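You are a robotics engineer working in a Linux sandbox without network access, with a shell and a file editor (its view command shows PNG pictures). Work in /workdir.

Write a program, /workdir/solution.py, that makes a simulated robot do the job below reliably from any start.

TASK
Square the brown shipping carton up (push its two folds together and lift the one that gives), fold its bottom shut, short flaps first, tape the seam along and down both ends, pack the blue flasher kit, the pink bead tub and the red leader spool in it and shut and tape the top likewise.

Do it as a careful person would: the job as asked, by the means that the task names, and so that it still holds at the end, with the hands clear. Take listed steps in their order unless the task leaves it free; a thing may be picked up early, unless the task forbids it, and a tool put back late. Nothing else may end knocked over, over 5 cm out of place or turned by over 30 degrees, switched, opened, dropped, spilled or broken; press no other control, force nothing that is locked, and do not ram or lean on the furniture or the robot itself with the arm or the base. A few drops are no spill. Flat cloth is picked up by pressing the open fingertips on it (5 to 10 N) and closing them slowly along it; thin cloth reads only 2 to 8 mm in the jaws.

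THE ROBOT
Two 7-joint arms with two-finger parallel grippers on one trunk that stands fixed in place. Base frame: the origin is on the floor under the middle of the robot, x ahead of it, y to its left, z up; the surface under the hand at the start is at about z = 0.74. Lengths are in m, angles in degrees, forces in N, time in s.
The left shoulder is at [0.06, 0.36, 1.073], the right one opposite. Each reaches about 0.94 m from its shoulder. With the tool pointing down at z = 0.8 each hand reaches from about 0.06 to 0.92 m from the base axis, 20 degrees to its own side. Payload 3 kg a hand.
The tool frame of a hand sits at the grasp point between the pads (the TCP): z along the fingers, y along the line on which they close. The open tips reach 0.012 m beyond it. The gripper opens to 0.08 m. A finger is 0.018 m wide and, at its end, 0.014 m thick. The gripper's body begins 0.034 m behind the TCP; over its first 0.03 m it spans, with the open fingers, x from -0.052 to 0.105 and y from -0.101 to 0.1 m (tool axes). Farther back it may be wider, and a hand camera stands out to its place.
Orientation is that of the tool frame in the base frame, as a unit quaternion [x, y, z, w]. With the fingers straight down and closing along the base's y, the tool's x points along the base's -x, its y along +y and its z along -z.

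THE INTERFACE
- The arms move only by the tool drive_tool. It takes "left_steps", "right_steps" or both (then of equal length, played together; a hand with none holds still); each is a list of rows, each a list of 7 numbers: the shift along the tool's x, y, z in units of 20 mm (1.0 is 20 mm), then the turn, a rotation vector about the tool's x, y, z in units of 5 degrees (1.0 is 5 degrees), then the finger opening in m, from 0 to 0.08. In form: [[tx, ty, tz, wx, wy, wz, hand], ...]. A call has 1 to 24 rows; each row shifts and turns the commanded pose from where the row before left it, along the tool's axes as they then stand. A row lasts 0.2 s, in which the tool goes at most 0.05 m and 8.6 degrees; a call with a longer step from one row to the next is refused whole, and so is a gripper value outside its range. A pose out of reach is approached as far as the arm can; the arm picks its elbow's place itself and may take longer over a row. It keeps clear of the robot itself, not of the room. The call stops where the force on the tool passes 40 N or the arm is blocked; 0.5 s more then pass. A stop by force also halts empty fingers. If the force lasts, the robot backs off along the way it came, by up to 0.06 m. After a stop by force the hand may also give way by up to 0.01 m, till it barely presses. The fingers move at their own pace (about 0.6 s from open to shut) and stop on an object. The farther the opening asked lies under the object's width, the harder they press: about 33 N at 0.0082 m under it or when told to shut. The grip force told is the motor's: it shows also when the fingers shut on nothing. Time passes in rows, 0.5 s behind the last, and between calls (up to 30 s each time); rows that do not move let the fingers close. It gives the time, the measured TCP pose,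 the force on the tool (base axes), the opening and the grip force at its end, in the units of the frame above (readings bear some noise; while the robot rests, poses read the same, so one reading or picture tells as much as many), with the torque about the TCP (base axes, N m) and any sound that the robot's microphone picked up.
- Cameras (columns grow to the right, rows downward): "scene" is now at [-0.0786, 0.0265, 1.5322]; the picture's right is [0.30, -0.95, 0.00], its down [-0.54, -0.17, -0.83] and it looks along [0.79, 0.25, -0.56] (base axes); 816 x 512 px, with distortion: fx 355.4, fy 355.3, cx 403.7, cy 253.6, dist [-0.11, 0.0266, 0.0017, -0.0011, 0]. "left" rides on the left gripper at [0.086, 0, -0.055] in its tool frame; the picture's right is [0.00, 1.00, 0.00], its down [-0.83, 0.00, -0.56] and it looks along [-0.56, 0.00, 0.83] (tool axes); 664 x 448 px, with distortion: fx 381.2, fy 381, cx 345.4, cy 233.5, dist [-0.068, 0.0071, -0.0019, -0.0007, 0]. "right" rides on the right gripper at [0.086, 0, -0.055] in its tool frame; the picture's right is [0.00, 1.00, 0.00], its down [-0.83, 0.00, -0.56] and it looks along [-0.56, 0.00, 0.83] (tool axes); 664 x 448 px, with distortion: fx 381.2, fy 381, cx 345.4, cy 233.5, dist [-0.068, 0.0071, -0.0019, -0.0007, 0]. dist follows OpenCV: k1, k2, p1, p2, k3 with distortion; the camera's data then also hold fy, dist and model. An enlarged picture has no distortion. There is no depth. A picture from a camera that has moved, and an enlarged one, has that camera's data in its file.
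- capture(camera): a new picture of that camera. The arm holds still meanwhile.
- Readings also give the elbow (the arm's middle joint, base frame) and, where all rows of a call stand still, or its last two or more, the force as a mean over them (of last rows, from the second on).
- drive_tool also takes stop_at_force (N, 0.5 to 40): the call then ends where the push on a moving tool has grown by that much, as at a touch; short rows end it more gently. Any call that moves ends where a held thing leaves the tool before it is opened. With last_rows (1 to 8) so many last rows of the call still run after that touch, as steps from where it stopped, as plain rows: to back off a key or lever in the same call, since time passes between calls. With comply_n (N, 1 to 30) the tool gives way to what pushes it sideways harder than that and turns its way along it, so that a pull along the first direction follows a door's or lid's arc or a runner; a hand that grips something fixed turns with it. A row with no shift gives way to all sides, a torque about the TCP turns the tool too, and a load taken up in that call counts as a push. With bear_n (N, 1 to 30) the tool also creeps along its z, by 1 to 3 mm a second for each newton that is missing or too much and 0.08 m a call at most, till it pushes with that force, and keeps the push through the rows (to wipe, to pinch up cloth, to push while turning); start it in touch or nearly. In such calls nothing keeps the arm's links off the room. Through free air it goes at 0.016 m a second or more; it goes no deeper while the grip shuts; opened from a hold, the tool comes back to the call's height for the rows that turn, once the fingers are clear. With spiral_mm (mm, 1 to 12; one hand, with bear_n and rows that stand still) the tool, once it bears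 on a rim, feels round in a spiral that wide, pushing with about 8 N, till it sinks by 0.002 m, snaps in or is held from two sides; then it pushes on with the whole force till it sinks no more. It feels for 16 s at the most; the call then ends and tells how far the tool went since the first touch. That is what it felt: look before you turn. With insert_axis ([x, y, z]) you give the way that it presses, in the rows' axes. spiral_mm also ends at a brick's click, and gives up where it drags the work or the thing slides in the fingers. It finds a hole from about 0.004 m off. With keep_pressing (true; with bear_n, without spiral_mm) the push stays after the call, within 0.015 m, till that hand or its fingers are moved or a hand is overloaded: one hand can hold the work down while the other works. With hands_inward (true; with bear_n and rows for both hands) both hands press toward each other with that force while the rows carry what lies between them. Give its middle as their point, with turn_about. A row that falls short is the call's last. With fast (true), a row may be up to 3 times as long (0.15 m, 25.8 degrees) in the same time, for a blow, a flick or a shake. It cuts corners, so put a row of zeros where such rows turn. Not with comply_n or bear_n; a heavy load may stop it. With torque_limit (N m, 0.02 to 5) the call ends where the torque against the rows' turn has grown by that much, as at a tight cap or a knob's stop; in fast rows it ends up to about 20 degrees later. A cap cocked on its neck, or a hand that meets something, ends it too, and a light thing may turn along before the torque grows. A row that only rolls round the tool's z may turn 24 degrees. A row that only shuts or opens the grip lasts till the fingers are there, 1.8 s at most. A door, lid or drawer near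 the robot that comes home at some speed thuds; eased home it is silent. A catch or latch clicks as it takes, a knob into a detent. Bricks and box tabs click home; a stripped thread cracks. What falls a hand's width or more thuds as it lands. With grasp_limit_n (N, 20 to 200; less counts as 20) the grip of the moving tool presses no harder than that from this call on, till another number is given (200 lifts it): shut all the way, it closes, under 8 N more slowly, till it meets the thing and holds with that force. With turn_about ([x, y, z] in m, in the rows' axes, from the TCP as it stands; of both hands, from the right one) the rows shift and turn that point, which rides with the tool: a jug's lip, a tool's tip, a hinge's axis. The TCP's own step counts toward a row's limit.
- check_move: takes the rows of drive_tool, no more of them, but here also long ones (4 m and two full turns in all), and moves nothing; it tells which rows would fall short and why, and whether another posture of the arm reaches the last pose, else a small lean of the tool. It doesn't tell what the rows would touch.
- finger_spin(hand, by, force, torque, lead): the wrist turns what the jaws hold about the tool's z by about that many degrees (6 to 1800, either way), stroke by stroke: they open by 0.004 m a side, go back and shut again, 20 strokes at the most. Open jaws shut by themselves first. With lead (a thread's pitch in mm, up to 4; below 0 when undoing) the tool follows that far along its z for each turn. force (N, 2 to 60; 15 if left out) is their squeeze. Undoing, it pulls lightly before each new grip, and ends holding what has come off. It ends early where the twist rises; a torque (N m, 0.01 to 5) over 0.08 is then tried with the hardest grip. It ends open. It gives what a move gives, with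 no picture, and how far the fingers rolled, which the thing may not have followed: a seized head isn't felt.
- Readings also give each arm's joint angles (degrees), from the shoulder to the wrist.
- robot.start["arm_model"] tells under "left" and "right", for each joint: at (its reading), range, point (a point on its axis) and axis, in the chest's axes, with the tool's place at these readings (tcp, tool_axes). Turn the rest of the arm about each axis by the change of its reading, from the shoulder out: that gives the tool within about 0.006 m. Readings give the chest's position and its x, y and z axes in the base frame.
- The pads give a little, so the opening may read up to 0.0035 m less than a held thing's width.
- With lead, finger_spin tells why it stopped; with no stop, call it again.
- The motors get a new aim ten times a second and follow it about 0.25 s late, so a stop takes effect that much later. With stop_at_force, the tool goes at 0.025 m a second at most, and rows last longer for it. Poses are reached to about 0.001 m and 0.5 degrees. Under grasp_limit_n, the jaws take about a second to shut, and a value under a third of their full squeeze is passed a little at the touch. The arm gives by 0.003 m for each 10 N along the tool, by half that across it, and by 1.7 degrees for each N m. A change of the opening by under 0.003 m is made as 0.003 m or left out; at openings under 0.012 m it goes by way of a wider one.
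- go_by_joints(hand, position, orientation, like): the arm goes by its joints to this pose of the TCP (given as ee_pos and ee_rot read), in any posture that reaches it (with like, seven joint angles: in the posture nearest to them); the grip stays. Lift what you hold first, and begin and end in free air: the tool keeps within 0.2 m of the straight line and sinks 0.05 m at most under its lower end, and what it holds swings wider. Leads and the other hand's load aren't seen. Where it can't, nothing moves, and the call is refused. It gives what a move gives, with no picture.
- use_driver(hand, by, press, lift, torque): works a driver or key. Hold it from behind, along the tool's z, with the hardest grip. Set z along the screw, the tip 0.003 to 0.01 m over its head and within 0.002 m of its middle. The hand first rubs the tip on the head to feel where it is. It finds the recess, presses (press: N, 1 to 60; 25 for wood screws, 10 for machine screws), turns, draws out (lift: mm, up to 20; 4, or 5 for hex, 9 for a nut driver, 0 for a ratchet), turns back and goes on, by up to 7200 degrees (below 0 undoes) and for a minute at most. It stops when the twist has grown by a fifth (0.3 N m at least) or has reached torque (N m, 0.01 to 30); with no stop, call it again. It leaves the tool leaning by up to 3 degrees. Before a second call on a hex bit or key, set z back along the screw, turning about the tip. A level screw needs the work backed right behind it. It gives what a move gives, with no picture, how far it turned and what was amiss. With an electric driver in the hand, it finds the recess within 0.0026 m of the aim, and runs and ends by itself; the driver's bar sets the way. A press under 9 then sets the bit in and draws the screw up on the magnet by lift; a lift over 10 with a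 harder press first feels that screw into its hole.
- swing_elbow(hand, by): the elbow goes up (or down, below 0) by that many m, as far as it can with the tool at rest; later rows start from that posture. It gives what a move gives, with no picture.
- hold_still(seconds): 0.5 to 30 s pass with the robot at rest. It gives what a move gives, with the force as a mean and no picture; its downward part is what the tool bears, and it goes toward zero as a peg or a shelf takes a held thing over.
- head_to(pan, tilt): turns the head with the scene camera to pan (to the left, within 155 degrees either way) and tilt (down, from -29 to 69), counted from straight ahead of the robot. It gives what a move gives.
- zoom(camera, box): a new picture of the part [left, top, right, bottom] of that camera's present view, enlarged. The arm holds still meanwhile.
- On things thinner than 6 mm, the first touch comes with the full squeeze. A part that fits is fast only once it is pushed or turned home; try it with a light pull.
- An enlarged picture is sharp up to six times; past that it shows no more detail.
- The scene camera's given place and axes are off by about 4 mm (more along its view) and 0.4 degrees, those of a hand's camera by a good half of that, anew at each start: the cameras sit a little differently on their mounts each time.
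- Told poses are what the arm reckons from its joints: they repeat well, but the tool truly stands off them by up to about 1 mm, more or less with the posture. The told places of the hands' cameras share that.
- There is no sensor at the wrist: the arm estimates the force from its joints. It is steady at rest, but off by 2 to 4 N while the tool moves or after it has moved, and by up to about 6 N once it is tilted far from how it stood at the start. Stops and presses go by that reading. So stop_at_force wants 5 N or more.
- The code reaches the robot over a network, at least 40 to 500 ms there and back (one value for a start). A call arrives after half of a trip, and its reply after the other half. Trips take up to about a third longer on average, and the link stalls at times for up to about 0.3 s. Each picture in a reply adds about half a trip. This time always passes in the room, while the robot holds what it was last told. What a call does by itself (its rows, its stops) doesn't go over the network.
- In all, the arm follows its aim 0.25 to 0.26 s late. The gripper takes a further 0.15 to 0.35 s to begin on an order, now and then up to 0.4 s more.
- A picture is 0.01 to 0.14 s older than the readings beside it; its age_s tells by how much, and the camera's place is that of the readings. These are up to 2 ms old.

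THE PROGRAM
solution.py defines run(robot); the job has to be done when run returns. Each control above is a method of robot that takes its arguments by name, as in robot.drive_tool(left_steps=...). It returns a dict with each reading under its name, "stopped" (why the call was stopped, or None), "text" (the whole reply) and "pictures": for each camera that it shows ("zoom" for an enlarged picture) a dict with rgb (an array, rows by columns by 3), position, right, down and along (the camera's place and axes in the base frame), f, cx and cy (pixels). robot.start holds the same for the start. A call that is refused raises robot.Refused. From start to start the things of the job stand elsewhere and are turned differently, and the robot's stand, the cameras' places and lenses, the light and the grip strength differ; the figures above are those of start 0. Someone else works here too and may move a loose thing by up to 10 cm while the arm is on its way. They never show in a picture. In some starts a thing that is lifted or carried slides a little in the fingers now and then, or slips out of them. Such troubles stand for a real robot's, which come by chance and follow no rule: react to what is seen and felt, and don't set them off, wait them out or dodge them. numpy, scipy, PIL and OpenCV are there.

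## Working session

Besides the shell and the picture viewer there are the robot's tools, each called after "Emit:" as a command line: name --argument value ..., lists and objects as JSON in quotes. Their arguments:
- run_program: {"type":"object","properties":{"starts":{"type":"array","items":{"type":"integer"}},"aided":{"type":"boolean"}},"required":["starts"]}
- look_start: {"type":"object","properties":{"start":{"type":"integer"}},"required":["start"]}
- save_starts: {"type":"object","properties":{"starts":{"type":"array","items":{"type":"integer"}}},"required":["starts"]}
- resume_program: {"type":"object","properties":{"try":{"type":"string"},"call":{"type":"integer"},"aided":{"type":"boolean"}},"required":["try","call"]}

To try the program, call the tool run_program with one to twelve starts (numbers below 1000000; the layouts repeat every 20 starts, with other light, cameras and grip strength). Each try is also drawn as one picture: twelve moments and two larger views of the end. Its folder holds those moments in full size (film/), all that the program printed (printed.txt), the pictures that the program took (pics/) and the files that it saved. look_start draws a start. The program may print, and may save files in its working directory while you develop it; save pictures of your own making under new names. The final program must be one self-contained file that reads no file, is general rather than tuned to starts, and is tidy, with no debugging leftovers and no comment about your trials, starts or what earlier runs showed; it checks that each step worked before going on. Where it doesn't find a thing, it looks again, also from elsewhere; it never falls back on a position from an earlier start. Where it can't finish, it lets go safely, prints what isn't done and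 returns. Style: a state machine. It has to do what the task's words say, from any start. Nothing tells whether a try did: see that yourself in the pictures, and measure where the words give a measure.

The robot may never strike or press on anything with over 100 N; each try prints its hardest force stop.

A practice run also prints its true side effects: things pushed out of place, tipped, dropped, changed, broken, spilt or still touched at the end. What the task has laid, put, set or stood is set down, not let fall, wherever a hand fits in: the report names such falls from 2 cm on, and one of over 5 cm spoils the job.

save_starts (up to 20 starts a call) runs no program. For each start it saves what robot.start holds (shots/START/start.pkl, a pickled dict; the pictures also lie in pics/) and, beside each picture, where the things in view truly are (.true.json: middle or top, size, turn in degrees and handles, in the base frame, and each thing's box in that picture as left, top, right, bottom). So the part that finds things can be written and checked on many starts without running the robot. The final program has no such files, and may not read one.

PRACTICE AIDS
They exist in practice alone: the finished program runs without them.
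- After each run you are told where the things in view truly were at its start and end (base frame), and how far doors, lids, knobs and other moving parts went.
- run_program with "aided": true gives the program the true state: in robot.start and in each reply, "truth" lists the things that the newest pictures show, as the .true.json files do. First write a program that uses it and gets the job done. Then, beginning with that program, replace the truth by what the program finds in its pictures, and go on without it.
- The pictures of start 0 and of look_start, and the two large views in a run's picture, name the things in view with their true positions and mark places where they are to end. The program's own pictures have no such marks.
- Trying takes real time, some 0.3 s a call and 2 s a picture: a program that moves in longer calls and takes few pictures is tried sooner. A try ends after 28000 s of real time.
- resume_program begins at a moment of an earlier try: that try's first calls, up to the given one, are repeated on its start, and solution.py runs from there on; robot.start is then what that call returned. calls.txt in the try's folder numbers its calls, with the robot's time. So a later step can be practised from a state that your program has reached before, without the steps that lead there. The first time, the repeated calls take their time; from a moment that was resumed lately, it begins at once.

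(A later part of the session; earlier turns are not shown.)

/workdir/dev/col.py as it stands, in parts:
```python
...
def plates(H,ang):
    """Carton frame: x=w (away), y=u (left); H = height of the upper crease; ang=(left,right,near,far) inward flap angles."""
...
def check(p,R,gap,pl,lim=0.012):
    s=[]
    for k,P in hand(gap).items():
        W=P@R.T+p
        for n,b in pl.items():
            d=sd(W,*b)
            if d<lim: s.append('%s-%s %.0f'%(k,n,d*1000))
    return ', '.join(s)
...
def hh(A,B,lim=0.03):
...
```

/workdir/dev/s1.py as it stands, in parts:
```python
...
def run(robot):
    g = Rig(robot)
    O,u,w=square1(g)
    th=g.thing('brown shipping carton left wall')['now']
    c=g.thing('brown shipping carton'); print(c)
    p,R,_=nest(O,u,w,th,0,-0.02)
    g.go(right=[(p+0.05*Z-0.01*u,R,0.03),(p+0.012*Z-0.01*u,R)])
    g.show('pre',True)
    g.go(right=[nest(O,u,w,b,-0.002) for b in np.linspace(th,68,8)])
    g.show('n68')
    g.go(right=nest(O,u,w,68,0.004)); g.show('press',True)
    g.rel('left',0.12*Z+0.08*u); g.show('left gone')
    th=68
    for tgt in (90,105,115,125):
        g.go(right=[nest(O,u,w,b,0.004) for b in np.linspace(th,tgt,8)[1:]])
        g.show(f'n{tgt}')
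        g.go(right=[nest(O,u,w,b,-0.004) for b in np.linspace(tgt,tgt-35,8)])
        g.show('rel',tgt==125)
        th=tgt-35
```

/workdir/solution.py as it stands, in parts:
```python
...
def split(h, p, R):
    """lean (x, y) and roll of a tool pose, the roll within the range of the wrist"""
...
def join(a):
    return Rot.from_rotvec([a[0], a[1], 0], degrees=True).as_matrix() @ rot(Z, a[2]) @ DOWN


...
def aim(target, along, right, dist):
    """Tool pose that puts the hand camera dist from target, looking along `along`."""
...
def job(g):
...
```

```bash
mkdir -p /workdir/src; cd /workdir/src; cat > a_motion.py <<'EOF'
"""Erect a shipping carton, tape its bottom, pack three things in it and tape its top."""
import math
from dataclasses import dataclass, replace

import cv2
import numpy as np
from scipy.spatial.transform import Rotation as Rot

X, Y, Z = np.eye(3)
HANDS = ("left", "right")
SIDE = {"left": 1, "right": -1}
SHOULDER = {"left": np.array([0.06, 0.36, 0.0]), "right": np.array([0.06, -0.36, 0.0])}
DOWN = np.diag([-1.0, 1.0, -1.0])
TABLE = 0.74

# The carton: half sizes to the middle of the board, and to its outside.
HALF_L, HALF_W, BOARD = 0.1117, 0.0767, 0.0035
OUT_L, OUT_W = HALF_L + BOARD / 2, HALF_W + BOARD / 2
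WALL, FLAP = 0.101, 0.075
HINGE = {"bottom": 0.1775, "top": 0.1048}  # height of the upper long flaps' creases, by the side that is up
SHORT_DROP = 0.004                         # the short flaps' creases lie this much lower

# The tape gun, in its own frame (x to the nose, z along the roller).
GUN_HEIGHT = 0.029
GUN_GRIP = np.array([-0.04, -0.0175, 0.0])
GUN_ROLLER = np.array([0.1415, -0.0505, 0.0])
ROLLER_RADIUS = 0.012


class Trouble(Exception):
    """A step did not go as planned."""


# ---------------------------------------------------------------- geometry

def sin(deg):
    return math.sin(math.radians(deg))


def cos(deg):
    return math.cos(math.radians(deg))


def unit(v):
    return np.asarray(v, float) / np.linalg.norm(v)


def rot(axis, deg):
    return Rot.from_rotvec(unit(axis) * deg, degrees=True).as_matrix()


def heading(deg):
    return np.array([cos(deg), sin(deg), 0.0])


def azimuth(v):
    return math.degrees(math.atan2(v[1], v[0]))


def wrap(deg, period=360):
    return (deg + period / 2) % period - period / 2


def spot(x, y):
    return np.array([x, y, TABLE])


def tool(z, x):
    """Tool axes with the fingers along z and the camera as nearly toward x as can be."""
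    z = unit(z)
    y = unit(np.cross(z, x))
    return np.column_stack([np.cross(y, z), y, z])


def leaning(toward, deg):
    """Straight down, tipped by deg toward a level direction."""
    return -Z * cos(deg) + toward * sin(deg)


def tip_on(R, point, normal, opening=0.0):
    """TCP at which the fingertips just touch a plane, their middle over the given point of it."""
    reach = 0.009 * abs(R[:, 0] @ normal) + (opening / 2 + 0.014) * abs(R[:, 1] @ normal)
    return point + normal * reach - 0.012 * R[:, 2]


def lean_and_roll(hand, p, R):
    """A tool pose as lean from the vertical and roll, the roll within the wrist's range."""
    axis = np.cross(-Z, R[:, 2])
    size = np.linalg.norm(axis)
    lean = axis * (math.degrees(math.atan2(size, -R[2, 2])) / size if size > 1e-9 else 0)
    roll = azimuth(Rot.from_rotvec(-lean, degrees=True).as_matrix() @ R @ -X)
    middle = azimuth(p - 0.2 * R[:, 2] - SHOULDER[hand]) - 45 * SIDE[hand]
    return np.array([lean[0], lean[1], middle + wrap(roll - middle)])


def from_lean_and_roll(a):
    return Rot.from_rotvec([a[0], a[1], 0], degrees=True).as_matrix() @ rot(Z, a[2]) @ DOWN


@dataclass
class Place:
    """Where a thing is: a point on the table and a level direction u; w is square to u, away from the robot."""
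    at: np.ndarray
    u: np.ndarray
    skew: float = 90.0

    @property
    def w(self):
        return np.cross(self.u, Z)

    def __call__(self, u=0.0, w=0.0, z=0.0):
        return self.at + u * self.u + w * self.w + z * Z


# ---------------------------------------------------------------- arms

class Arms:
    """Moves the hands through waypoints (position, axes[, opening]) and keeps the latest readings."""

    def __init__(self, robot):
        self.robot = robot
        self.reading = robot.start
        self.sounds = []
        if "left_ee_pos" not in self.reading:
            self.call("hold_still", seconds=0.5)
        self.opening = {h: 0.0 if self.reading[h + "_grip_force"] > 5 else min(0.08, self.width(h)) for h in HANDS}
        self.resync()

    def call(self, name, **arguments):
        reply = getattr(self.robot, name)(**arguments)
        if "left_ee_pos" in reply:
            self.reading = reply
        for line in reply["text"].split("\n"):
            if line.startswith("heard:"):
                self.sounds += [s.strip() for s in line[6:].split(",")]
        return reply

    def pose(self, hand):
        return np.array(self.reading[hand + "_ee_pos"], float), Rot.from_quat(self.reading[hand + "_ee_rot"]).as_matrix()

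    def force(self, hand):
        return np.array(self.reading[hand + "_force"], float)

    def torque(self, hand):
        return np.array(self.reading[hand + "_torque"], float)

    def width(self, hand):
        return float(self.reading[hand + "_gripper_width"])

    def resync(self):
        self.aim = {h: self.pose(h) for h in HANDS}

    def wait(self, seconds):
        self.call("hold_still", seconds=seconds)

    def plan(self, paths, step, turn):
        """Rows for the hands, which pass their k-th waypoints together."""
        ends = {h: self.aim[h] for h in paths}
        rows = {h: [] for h in paths}
        for k in range(max(map(len, paths.values()))):
            legs, count = {}, 1
            for h, path in paths.items():
                p1, R1, *opening = path[min(k, len(path) - 1)]
                p0, R0 = ends[h]
                a0, a1 = lean_and_roll(h, p0, R0), lean_and_roll(h, p1, R1)
                way = Rot.from_matrix([from_lean_and_roll(a) for a in np.linspace(a0, a1, 9)])
                sweep = 8 * math.degrees((way[:-1].inv() * way[1:]).magnitude().max())
                count = max(count, math.ceil(np.linalg.norm(p1 - p0) / step), math.ceil(sweep / turn))
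                legs[h], ends[h] = (p1 - p0, a0, a1), (p1, R1)
                self.opening[h] = opening[0] if opening else self.opening[h]
            for h, (shift, a0, a1) in legs.items():
                axes = [from_lean_and_roll(a) for a in np.linspace(a0, a1, count + 1)]
                for R, S in zip(axes, axes[1:]):
                    row = [*(R.T @ shift / count / 0.02), *(Rot.from_matrix(R.T @ S).as_rotvec(degrees=True) / 5), self.opening[h]]
                    rows[h].append([float(v) for v in row])
        return rows, ends

    def go(self, left=None, right=None, step=0.04, turn=8.0, **options):
        """Drive along the paths. Tells whether a touch that was asked for ended it; any other stop is trouble."""
        paths = {h: p if isinstance(p, list) else [p] for h, p in (("left", left), ("right", right)) if p is not None}
        rows, ends = self.plan(paths, step, turn)
        for k in range(0, max(map(len, rows.values())), 24):
            reply = self.call("drive_tool", **{h + "_steps": r[k:k + 24] for h, r in rows.items()}, **options)
            if reply["stopped"] or "out of reach" in reply["text"]:
                self.resync()
                if "as was asked" in (reply["stopped"] or ""):
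                    return True
                raise Trouble(reply["stopped"] or "a pose is out of reach")
        self.aim.update(ends)
        return False

    def move(self, hand, path, **options):
        return self.go(**{hand: path}, **options)

    def both(self, pose, values, **options):
        """Both hands along pose(side, value), side being 1 for the left hand and -1 for the right."""
        return self.go(**{h: [pose(SIDE[h], v) for v in values] for h in HANDS}, **options)

    def shifted(self, hand, by):
        return self.aim[hand][0] + by, self.aim[hand][1]

    def grip(self, hand, opening, **options):
        self.move(hand, (*self.aim[hand], opening), **options)

    def straighten(self, hand):
        """Bring the elbow back up where it has drifted aside."""
        joints = self.reading[hand + "_joint angles"]
        if abs(joints[2]) > 35 or abs(joints[4]) > 45:
            p, R = self.aim[hand]
            bearing = -SIDE[hand] * azimuth(p - SHOULDER[hand])
            like = [bearing, 0, 0, 120, 0, 60, bearing + SIDE[hand] * lean_and_roll(hand, p, R)[2]]
            self.call("go_by_joints", hand=hand, position=p.tolist(), orientation=Rot.from_matrix(R).as_quat().tolist(),
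                      like=[float(v) for v in like])
            self.resync()


EOF
cat > c_skills.py <<'EOF'
# ---------------------------------------------------------------- handling the carton

def steps(start, end, size):
    """Values from just after start to end, at most size apart."""
    return np.linspace(start, end, math.ceil(abs(end - start) / size) + 1)[1:]


def open_carton(arms, flat):
    """Push the two folds together and lift the right one, then bend the walls past square so that they stay there."""
    u = flat.u

    def left_stop(place, inward, tilt=0.0, z=0.0):
        R = tool(leaning(-u, tilt), u)
        return place(0.128 - 0.018 * (1 - cos(tilt)) - inward, 0, z) - R @ [0.009, 0, 0.012], R, 0.04

    def right_push(along, z):
        R = tool(-Z, -u)
        return flat(along, 0, z) - R @ [-0.009, 0, 0.012], R, 0.04

    def squeeze(angle):
        return np.interp(angle, [8, 25], [0.011, 0.005])

    def lifting(side, angle):
        if side > 0:
            return left_stop(flat, squeeze(angle), np.clip(angle - 40, 0, 18), np.interp(angle, [25, 40], [0, 0.0015]))
        return right_push(-0.11 - 0.15 * cos(angle) + squeeze(angle), 0.153 * sin(angle) - 0.004)

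    def nest(place, angle, press=0.0):
        """The open right hand over the upper right crease: one finger on the side wall, one on the top."""
        tilt = np.interp(angle, [25, 60], [14, 25])
        R = tool(leaning(u, tilt), -flat.w)
        drop = 0.04 * sin(tilt)
        finger = place(-0.112 - 0.15 * cos(angle) + drop * min(sin(tilt) / cos(tilt), cos(angle) / sin(angle)), 0,
                       0.006 + 0.15 * sin(angle) - drop)
        return finger - R @ [0, -0.02, 0.012] - press * (Z * sin(angle) - u * cos(angle)), R, 0.04

    def beside(side, z):
        return left_stop(flat, -0.009, 0, z) if side > 0 else right_push(-0.268, z + 0.001)

    arms.both(beside, [0.13])
    yield "hover"
    arms.both(beside, [0.04])
    arms.both(beside, [0.012, 0.0], step=0.008)
    arms.go(left_stop(flat, 0.011), right_push(-0.249, 0.001), step=0.003)
    yield "squeezed"
    arms.go(right=right_push(-0.249, 0.016), step=0.002)
    arms.both(lifting, [*steps(8, 25, 1.5), *steps(25, 66, 2.5)])
    yield "lifted"
    arms.go(right=[lifting(-1, a) for a in steps(66, 24, 5)])
    above = nest(flat, 21)
    arms.go(right=[arms.shifted("right", 0.03 * Z - 0.01 * u), (above[0] + 0.07 * Z - 0.006 * u, above[1])])
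    yield "rest"
    arms.go(right=[(above[0] - 0.006 * u, above[1]), above], step=0.01)
    yield "nest"
    arms.go(right=[nest(flat, a) for a in steps(21, 60, 3)])
    yield "n60"
    places = [replace(flat, at=flat(-d)) for d in steps(0, 0.1, 0.012)]
    arms.go([left_stop(p, 0.002, 18, 0.0015) for p in places], [nest(p, 60) for p in places])
    yield "shifted"
    place = places[-1]
    angles = steps(60, 84, 3)
    arms.go([left_stop(place, 0, np.interp(a, [60, 80], [18, 33]), 0.0015) for a in angles], [nest(place, a) for a in angles])
    yield "n84"
    arms.go(right=nest(place, 84, 0.002))
    yield "pressed"
    arms.go(left=[arms.shifted("left", 0.02 * u + 0.04 * Z), (place(0.3, 0, 0.25), tool(-Z, u))])
    yield "left gone"
    arms.go(right=[nest(place, a, np.interp(a, [120, 134], [0.002, 0.001])) for a in steps(84, 134, 3)])
    yield "n134"
    arms.wait(5)
    arms.go(right=[nest(place, a, -0.003) for a in steps(134, 90, 4)])
    arms.go(right=[arms.shifted("right", 0.01 * Z - 0.012 * u), arms.shifted("right", 0.1 * Z - 0.03 * u)])
    yield "free"


def pinch(side, middle, u, half, tilt, lean):
    """Shut fingers on an end wall, tipped toward it by tilt; lean turns the hand about the line between the hands."""
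    w, out = np.cross(u, Z), side * u
    R = tool(leaning(w, lean) * cos(tilt) - out * sin(tilt), -w * cos(lean) - Z * sin(lean))
    return tip_on(R, middle + half * out, out) - 0.014 * sin(tilt) * leaning(w, lean), R, 0.0


def take_between_hands(arms, middle, u, tilt, lean):
    arms.both(lambda s, z: pinch(s, middle + z * Z, u, 0.16, tilt, lean), [0.08])
    arms.both(lambda s, _: pinch(s, middle, u, 0.128, tilt, lean), [0])
    arms.both(lambda s, _: pinch(s, middle, u, OUT_L - 0.0025, tilt, lean), [0], step=0.004)


def let_go_between_hands(arms, middle, u, tilt, lean):
    arms.both(lambda s, _: pinch(s, middle, u, 0.128, tilt, lean), [0], step=0.005)
    arms.both(lambda s, _: pinch(s, middle + 0.08 * Z, u, 0.17, tilt, lean), [0])


def tip_over(arms, grip, edge, end, turn, lean):
    """Tip the carton by a quarter turn over one of its lower edges, which glides to end meanwhile."""
    swing = wrap(azimuth(end.u) - azimuth(edge.u))

    def carried(k, lift):
        Q = rot(Z, swing * k)
        return edge.at + (end.at - edge.at) * k + lift * Z + Q @ rot(edge.u, turn * k) @ (grip - edge.at), Q @ edge.u

    take_between_hands(arms, grip, edge.u, 65, lean)
    yield "pinched"
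    arms.both(lambda s, k: pinch(s, *carried(k, min(0.003, 0.03 * k)), OUT_L - 0.0025, 65, lean - turn * k), steps(0, 1, 0.03))
    yield "tipped"
    arms.both(lambda s, _: pinch(s, *carried(1, 0), OUT_L - 0.0025, 65, lean - turn), [0], step=0.002)
    let_go_between_hands(arms, *carried(1, 0), 65, lean - turn)


def slide_between_hands(arms, box, end):
    """Turn and slide the carton, bottom up and shut."""
    swing = wrap(azimuth(end.u) - azimuth(box.u))
    take_between_hands(arms, box(z=0.162), box.u, 22, 0)
    yield "pinched"
    arms.both(lambda s, k: pinch(s, box(z=0.163) + (end.at - box.at) * k, rot(Z, swing * k) @ box.u, OUT_L - 0.0025, 22, 0),
              steps(0, 1, 0.05))
    yield "slid"
    let_go_between_hands(arms, end(z=0.163), end.u, 22, 0)


def slide_by_flap(arms, box, end, hinge):
    """Turn and slide the carton by its upright far long flap."""
    def hold(place, z, opening):
        return place(0, HALF_W, hinge + 0.0625 + z), tool(-Z, -place.u), opening

    swing = wrap(azimuth(end.u) - azimuth(box.u))
    arms.go(right=[hold(box, 0.07, 0.06), hold(box, 0, 0.06)])
    arms.grip("right", 0.0, grasp_limit_n=20)
    arms.wait(0.7)
    yield "held"
    arms.go(right=[hold(Place(box.at + (end.at - box.at) * k, rot(Z, swing * k) @ box.u), 0.001, 0.0) for k in steps(0, 1, 0.05)])
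    arms.grip("right", 0.04)
    arms.go(right=hold(end, 0.07, 0.04))


def flap_push(crease, out, angle, radius, tilt, camera, clear=0.0):
    """Shut fingers on the outside of a flap that stands at angle (inward from upright) on its crease."""
    R = tool(leaning(-out, tilt), camera)
    normal = out * cos(angle) + Z * sin(angle)
    point = crease + radius * (Z * cos(angle) - out * sin(angle)) + (BOARD / 2 + clear) * normal
    return tip_on(R, point, normal), R, 0.0


def fold_short_flaps(arms, box, hinge):
    """Fold both short flaps in together, and well past level, so that they spring back less."""
    def push(side, angle, clear=0.0):
        return flap_push(box(side * HALF_L, -0.006 * side, hinge - SHORT_DROP), side * box.u, angle,
                         np.interp(angle, [60, 90, 115], [0.06, 0.042, 0.034]), np.interp(angle, [60, 90, 115], [45, 55, 45]),
                         -box.w, clear)

    arms.both(lambda s, _: (push(s, 0, 0.03)[0] + 0.07 * Z, *push(s, 0)[1:]), [0])
    yield "hover"
    arms.both(lambda s, _: push(s, 0, 0.012), [0])
    arms.both(push, [0, *steps(0, 60, 4)])
    yield "s60"
    arms.both(push, steps(60, 122, 4))
    yield "s122"
    arms.wait(10)
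    arms.both(lambda s, a: push(s, a, 0.003), steps(122, 50, 6))
    arms.go(arms.shifted("left", 0.09 * Z + 0.05 * box.u), arms.shifted("right", 0.09 * Z - 0.05 * box.u))


def long_flap_push(box, hinge, far, angle, along, tilt, clear=0.0):
    out = box.w if far else -box.w
    return flap_push(box(along, 0, hinge) + HALF_W * out, out, angle, 0.063, tilt, np.sign(along) * box.u, clear)


def fold_far_flap(arms, box, hinge, start):
    """The left hand holds both short flaps down until the right one has brought the far long flap over them."""
    def holder(z, w=0.003):
        R = tool(leaning(box.w, 20), box.w)
        return box(0, w, hinge + z) - R @ [-0.009, 0, 0.012], R, 0.08

    def push(angle, clear=0.0):
        return long_flap_push(box, hinge, True, angle, -0.09, np.interp(angle, [44, 90], [50, 25]), clear)

    arms.go(left=[holder(0.2), holder(0.11)])
    yield "hover"
    arms.go(left=holder(0.04))
    arms.go(left=holder(-0.0075), step=0.006)
    yield "held"
    outside = push(start, 0.012)
    arms.go(right=[(outside[0] + 0.1 * Z + 0.05 * box.w, outside[1], 0.0), outside])
    arms.go(right=[push(a) for a in steps(start - 4, 44, 4)])
    yield "a44"
    arms.go(left=holder(0.008), step=0.005)
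    arms.go(left=[holder(0.033, -0.002), holder(0.11, -0.05)])
    yield "holder gone"
    arms.go(right=[push(a) for a in steps(44, 88, 4)])
    yield "a88"
    arms.go(right=[push(a, 0.003) for a in steps(88, 36, 6)])
    arms.go(right=arms.shifted("right", 0.08 * Z + 0.04 * box.w))


def fold_near_flap(arms, box, hinge, start):
    """The right hand presses the far long flap down, which holds the carton, while the left one folds the near flap."""
    def push(side, angle, clear=0.0):
        return long_flap_push(box, hinge, side < 0, angle, 0.065 * side, 20, clear)

    arms.both(lambda s, _: (push(s, start if s > 0 else 38, 0.012)[0] + 0.08 * Z, *push(s, 0)[1:]), [0])
    yield "hover"
    arms.go(push(1, start, 0.012), push(-1, 38, 0.004))
    arms.go(right=[*(push(-1, a) for a in steps(38, 90, 5)), push(-1, 90, -0.008)])
    yield "pressed"
    arms.go(left=[*(push(1, a) for a in steps(start - 4, 90, 4)), push(1, 90, -0.004)])
    yield "b90"
    arms.wait(10)
    arms.both(lambda s, a: push(s, a, 0.003), steps(90, 36, 6))
    arms.go(arms.shifted("left", 0.1 * Z - 0.04 * box.w), arms.shifted("right", 0.1 * Z + 0.04 * box.w))


def long_flap_hand(box, side):
    """Axes and outward direction for working both long flaps at once: the left hand has the near one."""
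    return tool(leaning(-side * box.u, 20), side * box.u), -side * box.w


def spread_long_flaps(arms, box, hinge):
    """Bend both long flaps outward, so that a hand fits into the carton."""
    def push(side, angle, clear=0.0):
        R, out = long_flap_hand(box, side)
        normal = -out * cos(angle) + Z * sin(angle)
        point = box(0.025 * side, 0, hinge) + out * HALF_W + 0.06 * (Z * cos(angle) + out * sin(angle))
        return tip_on(R, point + (BOARD / 2 + clear) * normal, normal), R, 0.0

    arms.both(lambda s, _: (push(s, 0, 0.008)[0] + 0.07 * Z, *push(s, 0)[1:]), [0])
    yield "hover"
    arms.both(lambda s, _: push(s, 0, 0.008), [0])
    arms.both(push, steps(-4, 40, 4))
    yield "o40"
    arms.both(push, steps(40, 92, 4))
    yield "o92"
    arms.wait(4)
    arms.both(lambda s, a: push(s, a, 0.003), steps(92, 30, 6))
    arms.go(arms.shifted("left", 0.1 * Z), arms.shifted("right", 0.1 * Z))


def raise_long_flaps(arms, box, hinge):
    """Push the spread long flaps back by their edges, until they stay about upright."""
    def push(side, angle, clear=0.0):
        R, out = long_flap_hand(box, side)
        edge = box(0.025 * side, 0, hinge) + out * (HALF_W + FLAP * sin(angle)) + Z * FLAP * cos(angle)
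        return edge + out * (0.016 + clear) - 0.014 * Z - 0.012 * R[:, 2], R, 0.0

    arms.both(lambda s, _: (push(s, 65, 0.008)[0] + 0.1 * Z, *push(s, 0)[1:]), [0])
    yield "hover"
    arms.both(lambda s, _: push(s, 65, 0.008), [0])
    arms.both(push, steps(65, -30, 4))
    yield "i30"
    arms.both(lambda s, a: push(s, a, 0.004), steps(-30, 25, 6))
    arms.go(arms.shifted("left", 0.08 * Z), arms.shifted("right", 0.08 * Z))


# ---------------------------------------------------------------- taping

def gun_axes(gun):
    return rot(Z, azimuth(gun.u))


def gun_grasp(gun, z=0.0):
    return gun(z=GUN_HEIGHT + z) + gun_axes(gun) @ GUN_GRIP, tool(-Z, -gun.u)


def take_gun(arms, gun):
    arms.go(right=(*gun_grasp(gun, 0.12), 0.055))
    yield "hover"
    arms.go(right=gun_grasp(gun))
    arms.grip("right", 0.0, grasp_limit_n=200)
    arms.wait(0.7)
    arms.go(right=gun_grasp(gun, 0.24), step=0.03)
    yield "lifted"


def put_gun_back(arms, gun):
    arms.go(right=[gun_grasp(gun, 0.24), gun_grasp(gun, 0.02)], step=0.03, turn=6)
    arms.go(right=gun_grasp(gun), step=0.005)
    arms.grip("right", 0.05)
    arms.go(right=gun_grasp(gun, 0.15))


def tape_seam(arms, box, hinge):
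    """Roll the tape up one end wall, along the seam and down the other end wall, and cut it there."""
    top = hinge + BOARD / 2
    t, length = -box.u, 2 * OUT_L
    start = box(OUT_L, 0, top)
    in_hand = DOWN @ (GUN_ROLLER - GUN_GRIP)

    def gun(along, z, lean, aside=0.0):
        """The roller's middle from the seam's start; lean tips the handle back."""
        R = tool(-box.w, Z * cos(lean) - t * sin(lean))
        return start + along * t + z * Z + aside * box.w - R @ in_hand, R, 0.0

    def roller():
        p, R = arms.pose("right")
        return np.array([t, box.w, Z]) @ (p + R @ in_hand - start)

    def on_both_flaps(z, opening):
        return box(-0.03, 0, top + 0.012 + z), tool(-Z, t), opening

    def on_near_flap(z):
        R = tool(leaning(box.w, 28), -box.w)
        return box(0, -0.06, top + z) - R @ [0.009, 0, 0.012], R, 0.0

    arms.go(left=[on_both_flaps(0.2, 0.06), on_both_flaps(0.11, 0.06)])
    yield "hover"
    arms.go(left=on_both_flaps(0.06, 0.06))
    arms.go(left=on_both_flaps(0.02, 0.06), step=0.008)
    arms.go(left=[on_both_flaps(0.008, 0.035), on_both_flaps(-0.012, 0.035)], step=0.003)
    yield "held"
    arms.go(right=[gun(0.01, 0.25 - top, 0, 0.17), gun(-0.04, 0.03, 4, 0.03), gun(-0.035, -0.045, 4)], step=0.03, turn=6)
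    arms.go(right=gun(-0.0075, -0.045, 4), step=0.004)
    yield "wall %s" % roller()
    arms.go(right=[gun(-0.0075, -0.004, 4), gun(-0.011, 0.003, 4), gun(-0.009, 0.011, 4), gun(-0.002, 0.0145, 4),
                   gun(0.008, 0.014, 4), gun(0.008, 0.009, 4), gun(0.03, 0.009, 0)], step=0.005)
    yield "top %s" % roller()
    p, R = arms.aim["left"]
    arms.go(left=[(p + 0.045 * Z, R), (p + 0.06 * Z - 0.09 * box.w, R), on_near_flap(0.04), on_near_flap(0.008)])
    arms.go(left=on_near_flap(-0.005), step=0.003)
    yield "side"
    arms.go(right=[gun(0.12, 0.009, -10), gun(length - 0.01, 0.0085, -47)], step=0.008)
    yield "end %s" % roller()
    arms.go(right=[*(gun(length + 0.009 * sin(a), 0.009 * cos(a), -49) for a in steps(-20, 90, 22)), gun(length + 0.008, -0.05, -49)],
            step=0.004)
    yield "down %s" % roller()
    for lean in (-42, -38, -34, -30):
        arms.go(right=gun(length + 0.008, -0.05, lean), turn=2)
        yield "cut %d %s" % (lean, arms.sounds)
        if "snap" in arms.sounds:
            break
    arms.sounds.clear()
    arms.go(right=gun(length + 0.045, -0.04, -35), step=0.01)
    arms.go(on_near_flap(0.14), gun(length + 0.03, 0.05, -20, 0.05), step=0.03, turn=6)


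# ---------------------------------------------------------------- packing

PACK_TILT = 25


def item_grasp(at, height, toward, offset, z=0.0):
    """The left hand on a thing, tipped toward its camera's side so that the camera clears the carton's rim."""
    R = tool(leaning(toward, PACK_TILT), toward)
    return at + offset * toward + (height - 0.017 + z) * Z - 0.012 * R[:, 2], R


def pack_item(arms, box, at, toward, height, size, offset, slot, base):
    arms.go(left=(*item_grasp(at, height, toward, offset, 0.24), 0.08))
    arms.go(left=item_grasp(at, height, toward, offset, 0.09))
    yield "hover"
    arms.go(left=item_grasp(at, height, toward, offset), step=0.025)
    arms.grip("left", 0.0, grasp_limit_n=20)
    arms.wait(0.7)
    yield "gripped %.4f" % arms.width("left")
    arms.go(left=item_grasp(at, height, toward, offset, 0.24), step=0.03)
    side = box.w if slot > 0 else -box.w
    inside = lambda z: item_grasp(box(0, slot, base), height, side, offset, z)
    arms.go(left=[inside(0.24 - base), inside(0.18 - base)], step=0.03)
    yield "over"
    arms.go(left=inside(0.07), step=0.015)
    yield "in"
    touched = arms.go(left=inside(-0.002), step=0.005, stop_at_force=7)
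    yield "down %s %s" % (touched, arms.pose("left")[0] - inside(0)[0])
    arms.grip("left", min(0.08, size + 0.016))
    arms.go(left=inside(0.24 - base), step=0.02)


EOF
cat > x_dev.py <<'EOF'
# ---------------------------------------------------------------- development only
import pickle, json
np.set_printoptions(precision=4, suppress=True, linewidth=200)
CARTON = 'brown shipping carton'


class DevArms(Arms):
    def __init__(self, robot):
        self.n = 0; self.truth = {t['name']: t for t in robot.start.get('truth', [])}; self.fresh = set(self.truth)
        super().__init__(robot)

    def call(self, name, **kw):
        k = len(getattr(self, 'sounds', []))
        r = super().call(name, **kw)
        self.n += 1
        if r.get('truth'):
            self.fresh = {t['name'] for t in r['truth']}
            self.truth.update({t['name']: t for t in r['truth']})
        odd = [s for s in self.sounds[k:] if s not in ('rip', 'snap')]
        if odd: log('  heard', self.n, odd)
        if r.get('stopped') or 'out of reach' in r['text']:
            log('  stop', self.n, r.get('stopped'), [l for l in r['text'].split('\n') if 'out of reach' in l])
        return r

    def brief(self):
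        s = []
        for n in sorted(self.fresh):
            t = self.truth[n]
            if 'now' in t and (abs(t['now']) > 2.5) and n[22:] not in ('back wall', 'right wall'):
                s.append(''.join(w[0] for w in n.split()[3:]) + '=%.0f' % t['now'])
            elif n == CARTON:
                s.append('C%s y%.0f t%.0f' % (t['centre'], t['yaw'], t['tilt']))
        return ' '.join(s)


LOG = open('log.txt', 'w')


def log(*a, loud=False):
    print(*a, file=LOG, flush=True)
    if loud: print(*a)


def play(arms, name, gen):
    log('--', name, 'from call', arms.n, 't', arms.reading['t'])
    for tag in gen or ():
        log(f'[{arms.n}] {tag}: L{arms.force("left").round(0)} R{arms.force("right").round(0)}', arms.brief())


def look(arms, mid, tag):
    x = max(mid[0], 0.45)
    arms.both(lambda s, _: (np.array([x, mid[1] + 0.29 * s, 1.15]), tool(leaning(-s * Y, 10), s * Y), 0.08), [0])
    for h in HANDS: arms.straighten(h)
    pics, seen = {}, set()
    for cam in ('left', 'right', 'scene'):
        r = arms.call('capture', camera=cam) if cam != 'scene' else arms.call('zoom', camera='scene', box=[222, 110, 594, 343])
        pics[cam] = next(iter(r['pictures'].values())); seen |= arms.fresh
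    arms.fresh = seen
    pickle.dump((tag, pics, {n: arms.truth[n] for n in seen}), open('look_%03d_%s.pkl' % (arms.n, tag), 'wb'))
    log(f'[{arms.n}] look {tag}', arms.brief(), arms.reading['left_joint angles'], arms.reading['right_joint angles'])


def true_carton(arms, lying=False, near=Y):
    T = {n[22:]: t for n, t in arms.truth.items() if n.startswith(CARTON) and n in arms.fresh}
    c = lambda n: np.array(T[n]['centre'])
    skew = T['left wall']['now'] if 'left wall' in T else T['right wall']['now']
    u = -heading(T['']['yaw']) if lying else unit((c('left wall') - c('right wall')) * [1, 1, 0])
    if u @ near < 0: u = -u
    at = c('') if lying else (c('left wall') + c('right wall')) / 2
    return Place(spot(*at[:2]), u, skew)


def true_thing(arms, name):
    t = arms.truth[name]
    return Place(spot(*t['centre'][:2]), heading(t['yaw']))


ITEMS = {'blue flasher kit': (0.03, 0.05), 'pink bead tub': (0.034, 0.052), 'red leader spool': (0.032, 0.056)}


def pipeline(arms, first, last, edge=None, cy=None):
    todo = lambda k: first <= k <= last
    G = 'red tape gun'
    if todo(0):
        arms.call('head_to', pan=0, tilt=50)
        look(arms, spot(0.5, -0.05), 'flat')
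        flat = true_carton(arms, True)
        edge = min((0.245, 0.295, 0.345, 0.395), key=lambda e: abs(e + 0.23 - np.mean([arms.truth[n]['centre'][0] for n in (G, 'pink bead tub', 'blue flasher kit', 'red leader spool')]) + 0.005))
        cy = arms.truth[G]['centre'][1] + 0.27
        log('edge', edge, 'cy', cy)
        play(arms, 'open', open_carton(arms, flat))
    work = Place(spot(max(edge + 0.12, 0.45), cy), Y)
    tape = Place(spot(edge + 0.14, cy + 0.01), heading(np.interp(edge + 0.14, [0.385, 0.45, 0.535], [63, 48, 28])))
    def see(tag, **kw):
        look(arms, work.at, tag); return true_carton(arms, **kw)
    if todo(1):
        b = see('lying', lying=True)
        play(arms, 'stand', tip_over(arms, b(-0.135 * cos(b.skew) / sin(b.skew), -0.035, 0.135), replace(b, at=b(0, 0.1255)), replace(work, at=work(0, -OUT_W)), 90, 10))
    def shut(k, up, start):
        H = HINGE[up]
        if todo(k): play(arms, 'short', fold_short_flaps(arms, see(up + '_open'), H))
        if todo(k + 1): play(arms, 'yaw', slide_by_flap(arms, see(up + '_short'), tape, H))
        if todo(k + 2): play(arms, 'far', fold_far_flap(arms, see(up + '_yawed'), H, start))
        if todo(k + 3): play(arms, 'near', fold_near_flap(arms, see(up + '_far'), H, start))
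        if todo(k + 4):
            b = see(up + '_roof'); gun = true_thing(arms, G)
            play(arms, 'gun', take_gun(arms, gun)); play(arms, 'tape', tape_seam(arms, b, H)); play(arms, 'back', put_gun_back(arms, gun))
    shut(2, 'bottom', 0)
    if todo(7):
        play(arms, 'slide', slide_between_hands(arms, see('bottom_taped'), work))
    xb = max(edge + 0.05, 0.40)
    if todo(8):
        b = see('bottom_back')
        play(arms, 'lay', tip_over(arms, b(0, 0.055, 0.16), replace(b, at=b(0, -OUT_W)), Place(spot(xb + 0.179, cy), Y), -90, -78))
    if todo(9):
        b = see('lying_shut', lying=True)
        play(arms, 'upright', tip_over(arms, b(0, 0.033, 0.135), replace(b, at=b(0, -0.0533)), replace(work, at=work(0, OUT_W)), -90, -70))
    if todo(10): play(arms, 'spread', spread_long_flaps(arms, see('top_empty'), HINGE['top']))
    for k, (name, slot, base, offset) in enumerate((('blue flasher kit', -0.002, 0.007, 0.014), ('pink bead tub', -0.03, 0.037, 0), ('red leader spool', 0.03, 0.037, 0))):
        if todo(11 + k):
            b = see('top_pack%d' % k); it = true_thing(arms, name)
            toward = -X if k else it.u * np.sign(it.u @ heading(200))
            play(arms, name, pack_item(arms, b, it.at, toward, *ITEMS[name], offset, slot, base))
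    if todo(14): play(arms, 'raise', raise_long_flaps(arms, see('top_packed'), HINGE['top']))
    shut(15, 'top', -20)
    look(arms, work.at, 'end')


def run(robot):
    arms = DevArms(robot)
    try:
        job(arms)
    except Trouble as e:
        log('TROUBLE', e, arms.n, arms.reading['left_joint angles'], arms.reading['right_joint angles'], arms.brief(), loud=True)
        arms.call('capture', camera='scene')


EOF
cat > ../mk.sh <<'EOF'
#!/bin/bash
cd /workdir; cat src/a_motion.py src/c_skills.py src/x_dev.py > solution.py; echo "def job(arms):
    $1" >> solution.py; python3 -c "import ast;ast.parse(open('solution.py').read())"
EOF
chmod +x ../mk.sh; cd ..; cat > dev/c3.py <<'EOF'
import sys; sys.path.insert(0,'/workdir/dev')
from col import *
exec(open('/workdir/src/a_motion.py').read()); exec(open('/workdir/src/c_skills.py').read())
TABLE=0
box=Place(np.zeros(3),Y)
H=0.1038
for fl in (-40,-50):
  pl=plates(H,(0,0,fl,fl))
  for nm,h,s,off,slot,base in (('kit',0.03,0.05,0.014,-0.002,0.007),('tub',0.034,0.052,0,-0.03,0.037),('spool',0.032,0.056,0,0.03,0.037)):
    side=box.w if slot>0 else -box.w
    for z in (0,0.03,0.06):
        print(fl,nm,z,check(*item_grasp(box(0,slot,base),h,side,off,z),0.07,pl,0.007))
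def push(side, angle, clear=0.0):
    R, out = long_flap_hand(box, side)
    normal = -out * cos(angle) + Z * sin(angle)
    point = box(0.025 * side, 0, H+0.001) + out * HALF_W + 0.06 * (Z * cos(angle) + out * sin(angle))
    return tip_on(R, point + (BOARD / 2 + clear) * normal, normal), R, 0.0
for a in (0,20,40,60,75,92):
    print(a,check(*push(1,a,0.008*(a==0)),plates(H,(0,0,-a,-a)),0.01),'|',hh(push(1,a,0.008*(a==0)),push(-1,a,0.008*(a==0))))
print(pinch(1,np.zeros(3),Y,0.1115,65,10)[0], squeeze(np.zeros(3),Y,1,10,0.1115)[0])
EOF
cd dev; python3 c3.py
```

```text
-40 kit 0 black-wF 3, cam-fN 5, l7-wF 6, l7-fF 2
-40 kit 0.03 black-wF 7, black-fF 6
-40 kit 0.06 
-40 tub 0 
-40 tub 0.03 
-40 tub 0.06 
-40 spool 0 
-40 spool 0.03 
-40 spool 0.06 
-50 kit 0 black-wF 3, l7-wF 6, l7-fF 3
-50 kit 0.03 black-wF 7, black-fF 6
-50 kit 0.06 
-50 tub 0 
-50 tub 0.03 
-50 tub 0.06 
-50 spool 0 
-50 spool 0.03 
-50 spool 0.06 
0 finger-fN 3 | body/black 16, black/body 16
20 finger-fN -0 | 
40 finger-fN -0 | 
60 finger-fN -0 | 
75 finger-fN -0 | 
92 finger-fN -0 | 
[-0.0031  0.1283  0.0175] [ 0.0013  0.1283 -0.0075]
```

```bash
cd /workdir; ls; ls src dev; cat mk.sh; wc -l src/*; cat src/a_motion.py
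```

```text
dev
mk.sh
pics
runs
shots
solution.py
src
start0
dev:
base.py
c1.py
c2.py
c3.py
cam.py
col.py
e1.py
e2.py
e3.py
edge.py
k2.py
k3.py
k4.py
k5.py
kin.py
lay.py
meas.py
mont.py
s1.py
sq.py

src:
a_motion.py
c_skills.py
x_dev.py
#!/bin/bash
cd /workdir; cat src/a_motion.py src/c_skills.py src/x_dev.py > solution.py; echo "def job(arms):
    $1" >> solution.py; python3 -c "import ast;ast.parse(open('solution.py').read())"
  216 src/a_motion.py
  365 src/c_skills.py
  137 src/x_dev.py
  718 total
"""Erect a shipping carton, tape its bottom, pack three things in it and tape its top."""
import math
from dataclasses import dataclass, replace

import cv2
import numpy as np
from scipy.spatial.transform import Rotation as Rot

X, Y, Z = np.eye(3)
HANDS = ("left", "right")
SIDE = {"left": 1, "right": -1}
SHOULDER = {"left": np.array([0.06, 0.36, 0.0]), "right": np.array([0.06, -0.36, 0.0])}
DOWN = np.diag([-1.0, 1.0, -1.0])
TABLE = 0.74

# The carton: half sizes to the middle of the board, and to its outside.
HALF_L, HALF_W, BOARD = 0.1117, 0.0767, 0.0035
OUT_L, OUT_W = HALF_L + BOARD / 2, HALF_W + BOARD / 2
WALL, FLAP = 0.101, 0.075
HINGE = {"bottom": 0.1775, "top": 0.1048}  # height of the upper long flaps' creases, by the side that is up
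SHORT_DROP = 0.004                         # the short flaps' creases lie this much lower

# The tape gun, in its own frame (x to the nose, z along the roller).
GUN_HEIGHT = 0.029
GUN_GRIP = np.array([-0.04, -0.0175, 0.0])
GUN_ROLLER = np.array([0.1415, -0.0505, 0.0])
ROLLER_RADIUS = 0.012


class Trouble(Exception):
    """A step did not go as planned."""


# ---------------------------------------------------------------- geometry

def sin(deg):
    return math.sin(math.radians(deg))


def cos(deg):
    return math.cos(math.radians(deg))


def unit(v):
    return np.asarray(v, float) / np.linalg.norm(v)


def rot(axis, deg):
    return Rot.from_rotvec(unit(axis) * deg, degrees=True).as_matrix()


def heading(deg):
    return np.array([cos(deg), sin(deg), 0.0])


def azimuth(v):
    return math.degrees(math.atan2(v[1], v[0]))


def wrap(deg, period=360):
    return (deg + period / 2) % period - period / 2


def spot(x, y):
    return np.array([x, y, TABLE])


def tool(z, x):
    """Tool axes with the fingers along z and the camera as nearly toward x as can be."""
    z = unit(z)
    y = unit(np.cross(z, x))
    return np.column_stack([np.cross(y, z), y, z])


def leaning(toward, deg):
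    """Straight down, tipped by deg toward a level direction."""
    return -Z * cos(deg) + toward * sin(deg)


def tip_on(R, point, normal, opening=0.0):
    """TCP at which the fingertips just touch a plane, their middle over the given point of it."""
    reach = 0.009 * abs(R[:, 0] @ normal) + (opening / 2 + 0.014) * abs(R[:, 1] @ normal)
    return point + normal * reach - 0.012 * R[:, 2]


def lean_and_roll(hand, p, R):
    """A tool pose as lean from the vertical and roll, the roll within the wrist's range."""
    axis = np.cross(-Z, R[:, 2])
    size = np.linalg.norm(axis)
    lean = axis * (math.degrees(math.atan2(size, -R[2, 2])) / size if size > 1e-9 else 0)
    roll = azimuth(Rot.from_rotvec(-lean, degrees=True).as_matrix() @ R @ -X)
    middle = azimuth(p - 0.2 * R[:, 2] - SHOULDER[hand]) - 45 * SIDE[hand]
    return np.array([lean[0], lean[1], middle + wrap(roll - middle)])


def from_lean_and_roll(a):
    return Rot.from_rotvec([a[0], a[1], 0], degrees=True).as_matrix() @ rot(Z, a[2]) @ DOWN


@dataclass
class Place:
    """Where a thing is: a point on the table and a level direction u; w is square to u, away from the robot."""
    at: np.ndarray
    u: np.ndarray
    skew: float = 90.0

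    @property
    def w(self):
        return np.cross(self.u, Z)

    def __call__(self, u=0.0, w=0.0, z=0.0):
        return self.at + u * self.u + w * self.w + z * Z


# ---------------------------------------------------------------- arms

class Arms:
    """Moves the hands through waypoints (position, axes[, opening]) and keeps the latest readings."""

    def __init__(self, robot):
        self.robot = robot
        self.reading = robot.start
        self.sounds = []
        if "left_ee_pos" not in self.reading:
            self.call("hold_still", seconds=0.5)
        self.opening = {h: 0.0 if self.reading[h + "_grip_force"] > 5 else min(0.08, self.width(h)) for h in HANDS}
        self.resync()

    def call(self, name, **arguments):
        reply = getattr(self.robot, name)(**arguments)
        if "left_ee_pos" in reply:
            self.reading = reply
        for line in reply["text"].split("\n"):
            if line.startswith("heard:"):
                self.sounds += [s.strip() for s in line[6:].split(",")]
        return reply

    def pose(self, hand):
        return np.array(self.reading[hand + "_ee_pos"], float), Rot.from_quat(self.reading[hand + "_ee_rot"]).as_matrix()

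    def force(self, hand):
        return np.array(self.reading[hand + "_force"], float)

    def torque(self, hand):
        return np.array(self.reading[hand + "_torque"], float)

    def width(self, hand):
        return float(self.reading[hand + "_gripper_width"])

    def resync(self):
        self.aim = {h: self.pose(h) for h in HANDS}

    def wait(self, seconds):
        self.call("hold_still", seconds=seconds)

    def plan(self, paths, step, turn):
        """Rows for the hands, which pass their k-th waypoints together."""
        ends = {h: self.aim[h] for h in paths}
        rows = {h: [] for h in paths}
        for k in range(max(map(len, paths.values()))):
            legs, count = {}, 1
            for h, path in paths.items():
                p1, R1, *opening = path[min(k, len(path) - 1)]
                p0, R0 = ends[h]
                a0, a1 = lean_and_roll(h, p0, R0), lean_and_roll(h, p1, R1)
                way = Rot.from_matrix([from_lean_and_roll(a) for a in np.linspace(a0, a1, 9)])
                sweep = 8 * math.degrees((way[:-1].inv() * way[1:]).magnitude().max())
                count = max(count, math.ceil(np.linalg.norm(p1 - p0) / step), math.ceil(sweep / turn))
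                legs[h], ends[h] = (p1 - p0, a0, a1), (p1, R1)
                self.opening[h] = opening[0] if opening else self.opening[h]
            for h, (shift, a0, a1) in legs.items():
                axes = [from_lean_and_roll(a) for a in np.linspace(a0, a1, count + 1)]
                for R, S in zip(axes, axes[1:]):
                    row = [*(R.T @ shift / count / 0.02), *(Rot.from_matrix(R.T @ S).as_rotvec(degrees=True) / 5), self.opening[h]]
                    rows[h].append([float(v) for v in row])
        return rows, ends

    def go(self, left=None, right=None, step=0.04, turn=8.0, **options):
        """Drive along the paths. Tells whether a touch that was asked for ended it; any other stop is trouble."""
        paths = {h: p if isinstance(p, list) else [p] for h, p in (("left", left), ("right", right)) if p is not None}
        rows, ends = self.plan(paths, step, turn)
        for k in range(0, max(map(len, rows.values())), 24):
            reply = self.call("drive_tool", **{h + "_steps": r[k:k + 24] for h, r in rows.items()}, **options)
            if reply["stopped"] or "out of reach" in reply["text"]:
                self.resync()
                if "as was asked" in (reply["stopped"] or ""):
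                    return True
                raise Trouble(reply["stopped"] or "a pose is out of reach")
        self.aim.update(ends)
        return False

    def move(self, hand, path, **options):
        return self.go(**{hand: path}, **options)

    def both(self, pose, values, **options):
        """Both hands along pose(side, value), side being 1 for the left hand and -1 for the right."""
        return self.go(**{h: [pose(SIDE[h], v) for v in values] for h in HANDS}, **options)

    def shifted(self, hand, by):
        return self.aim[hand][0] + by, self.aim[hand][1]

    def grip(self, hand, opening, **options):
        self.move(hand, (*self.aim[hand], opening), **options)

    def straighten(self, hand):
        """Bring the elbow back up where it has drifted aside."""
        joints = self.reading[hand + "_joint angles"]
        if abs(joints[2]) > 35 or abs(joints[4]) > 45:
            p, R = self.aim[hand]
            bearing = -SIDE[hand] * azimuth(p - SHOULDER[hand])
            like = [bearing, 0, 0, 120, 0, 60, bearing + SIDE[hand] * lean_and_roll(hand, p, R)[2]]
            self.call("go_by_joints", hand=hand, position=p.tolist(), orientation=Rot.from_matrix(R).as_quat().tolist(),
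                      like=[float(v) for v in like])
            self.resync()
```

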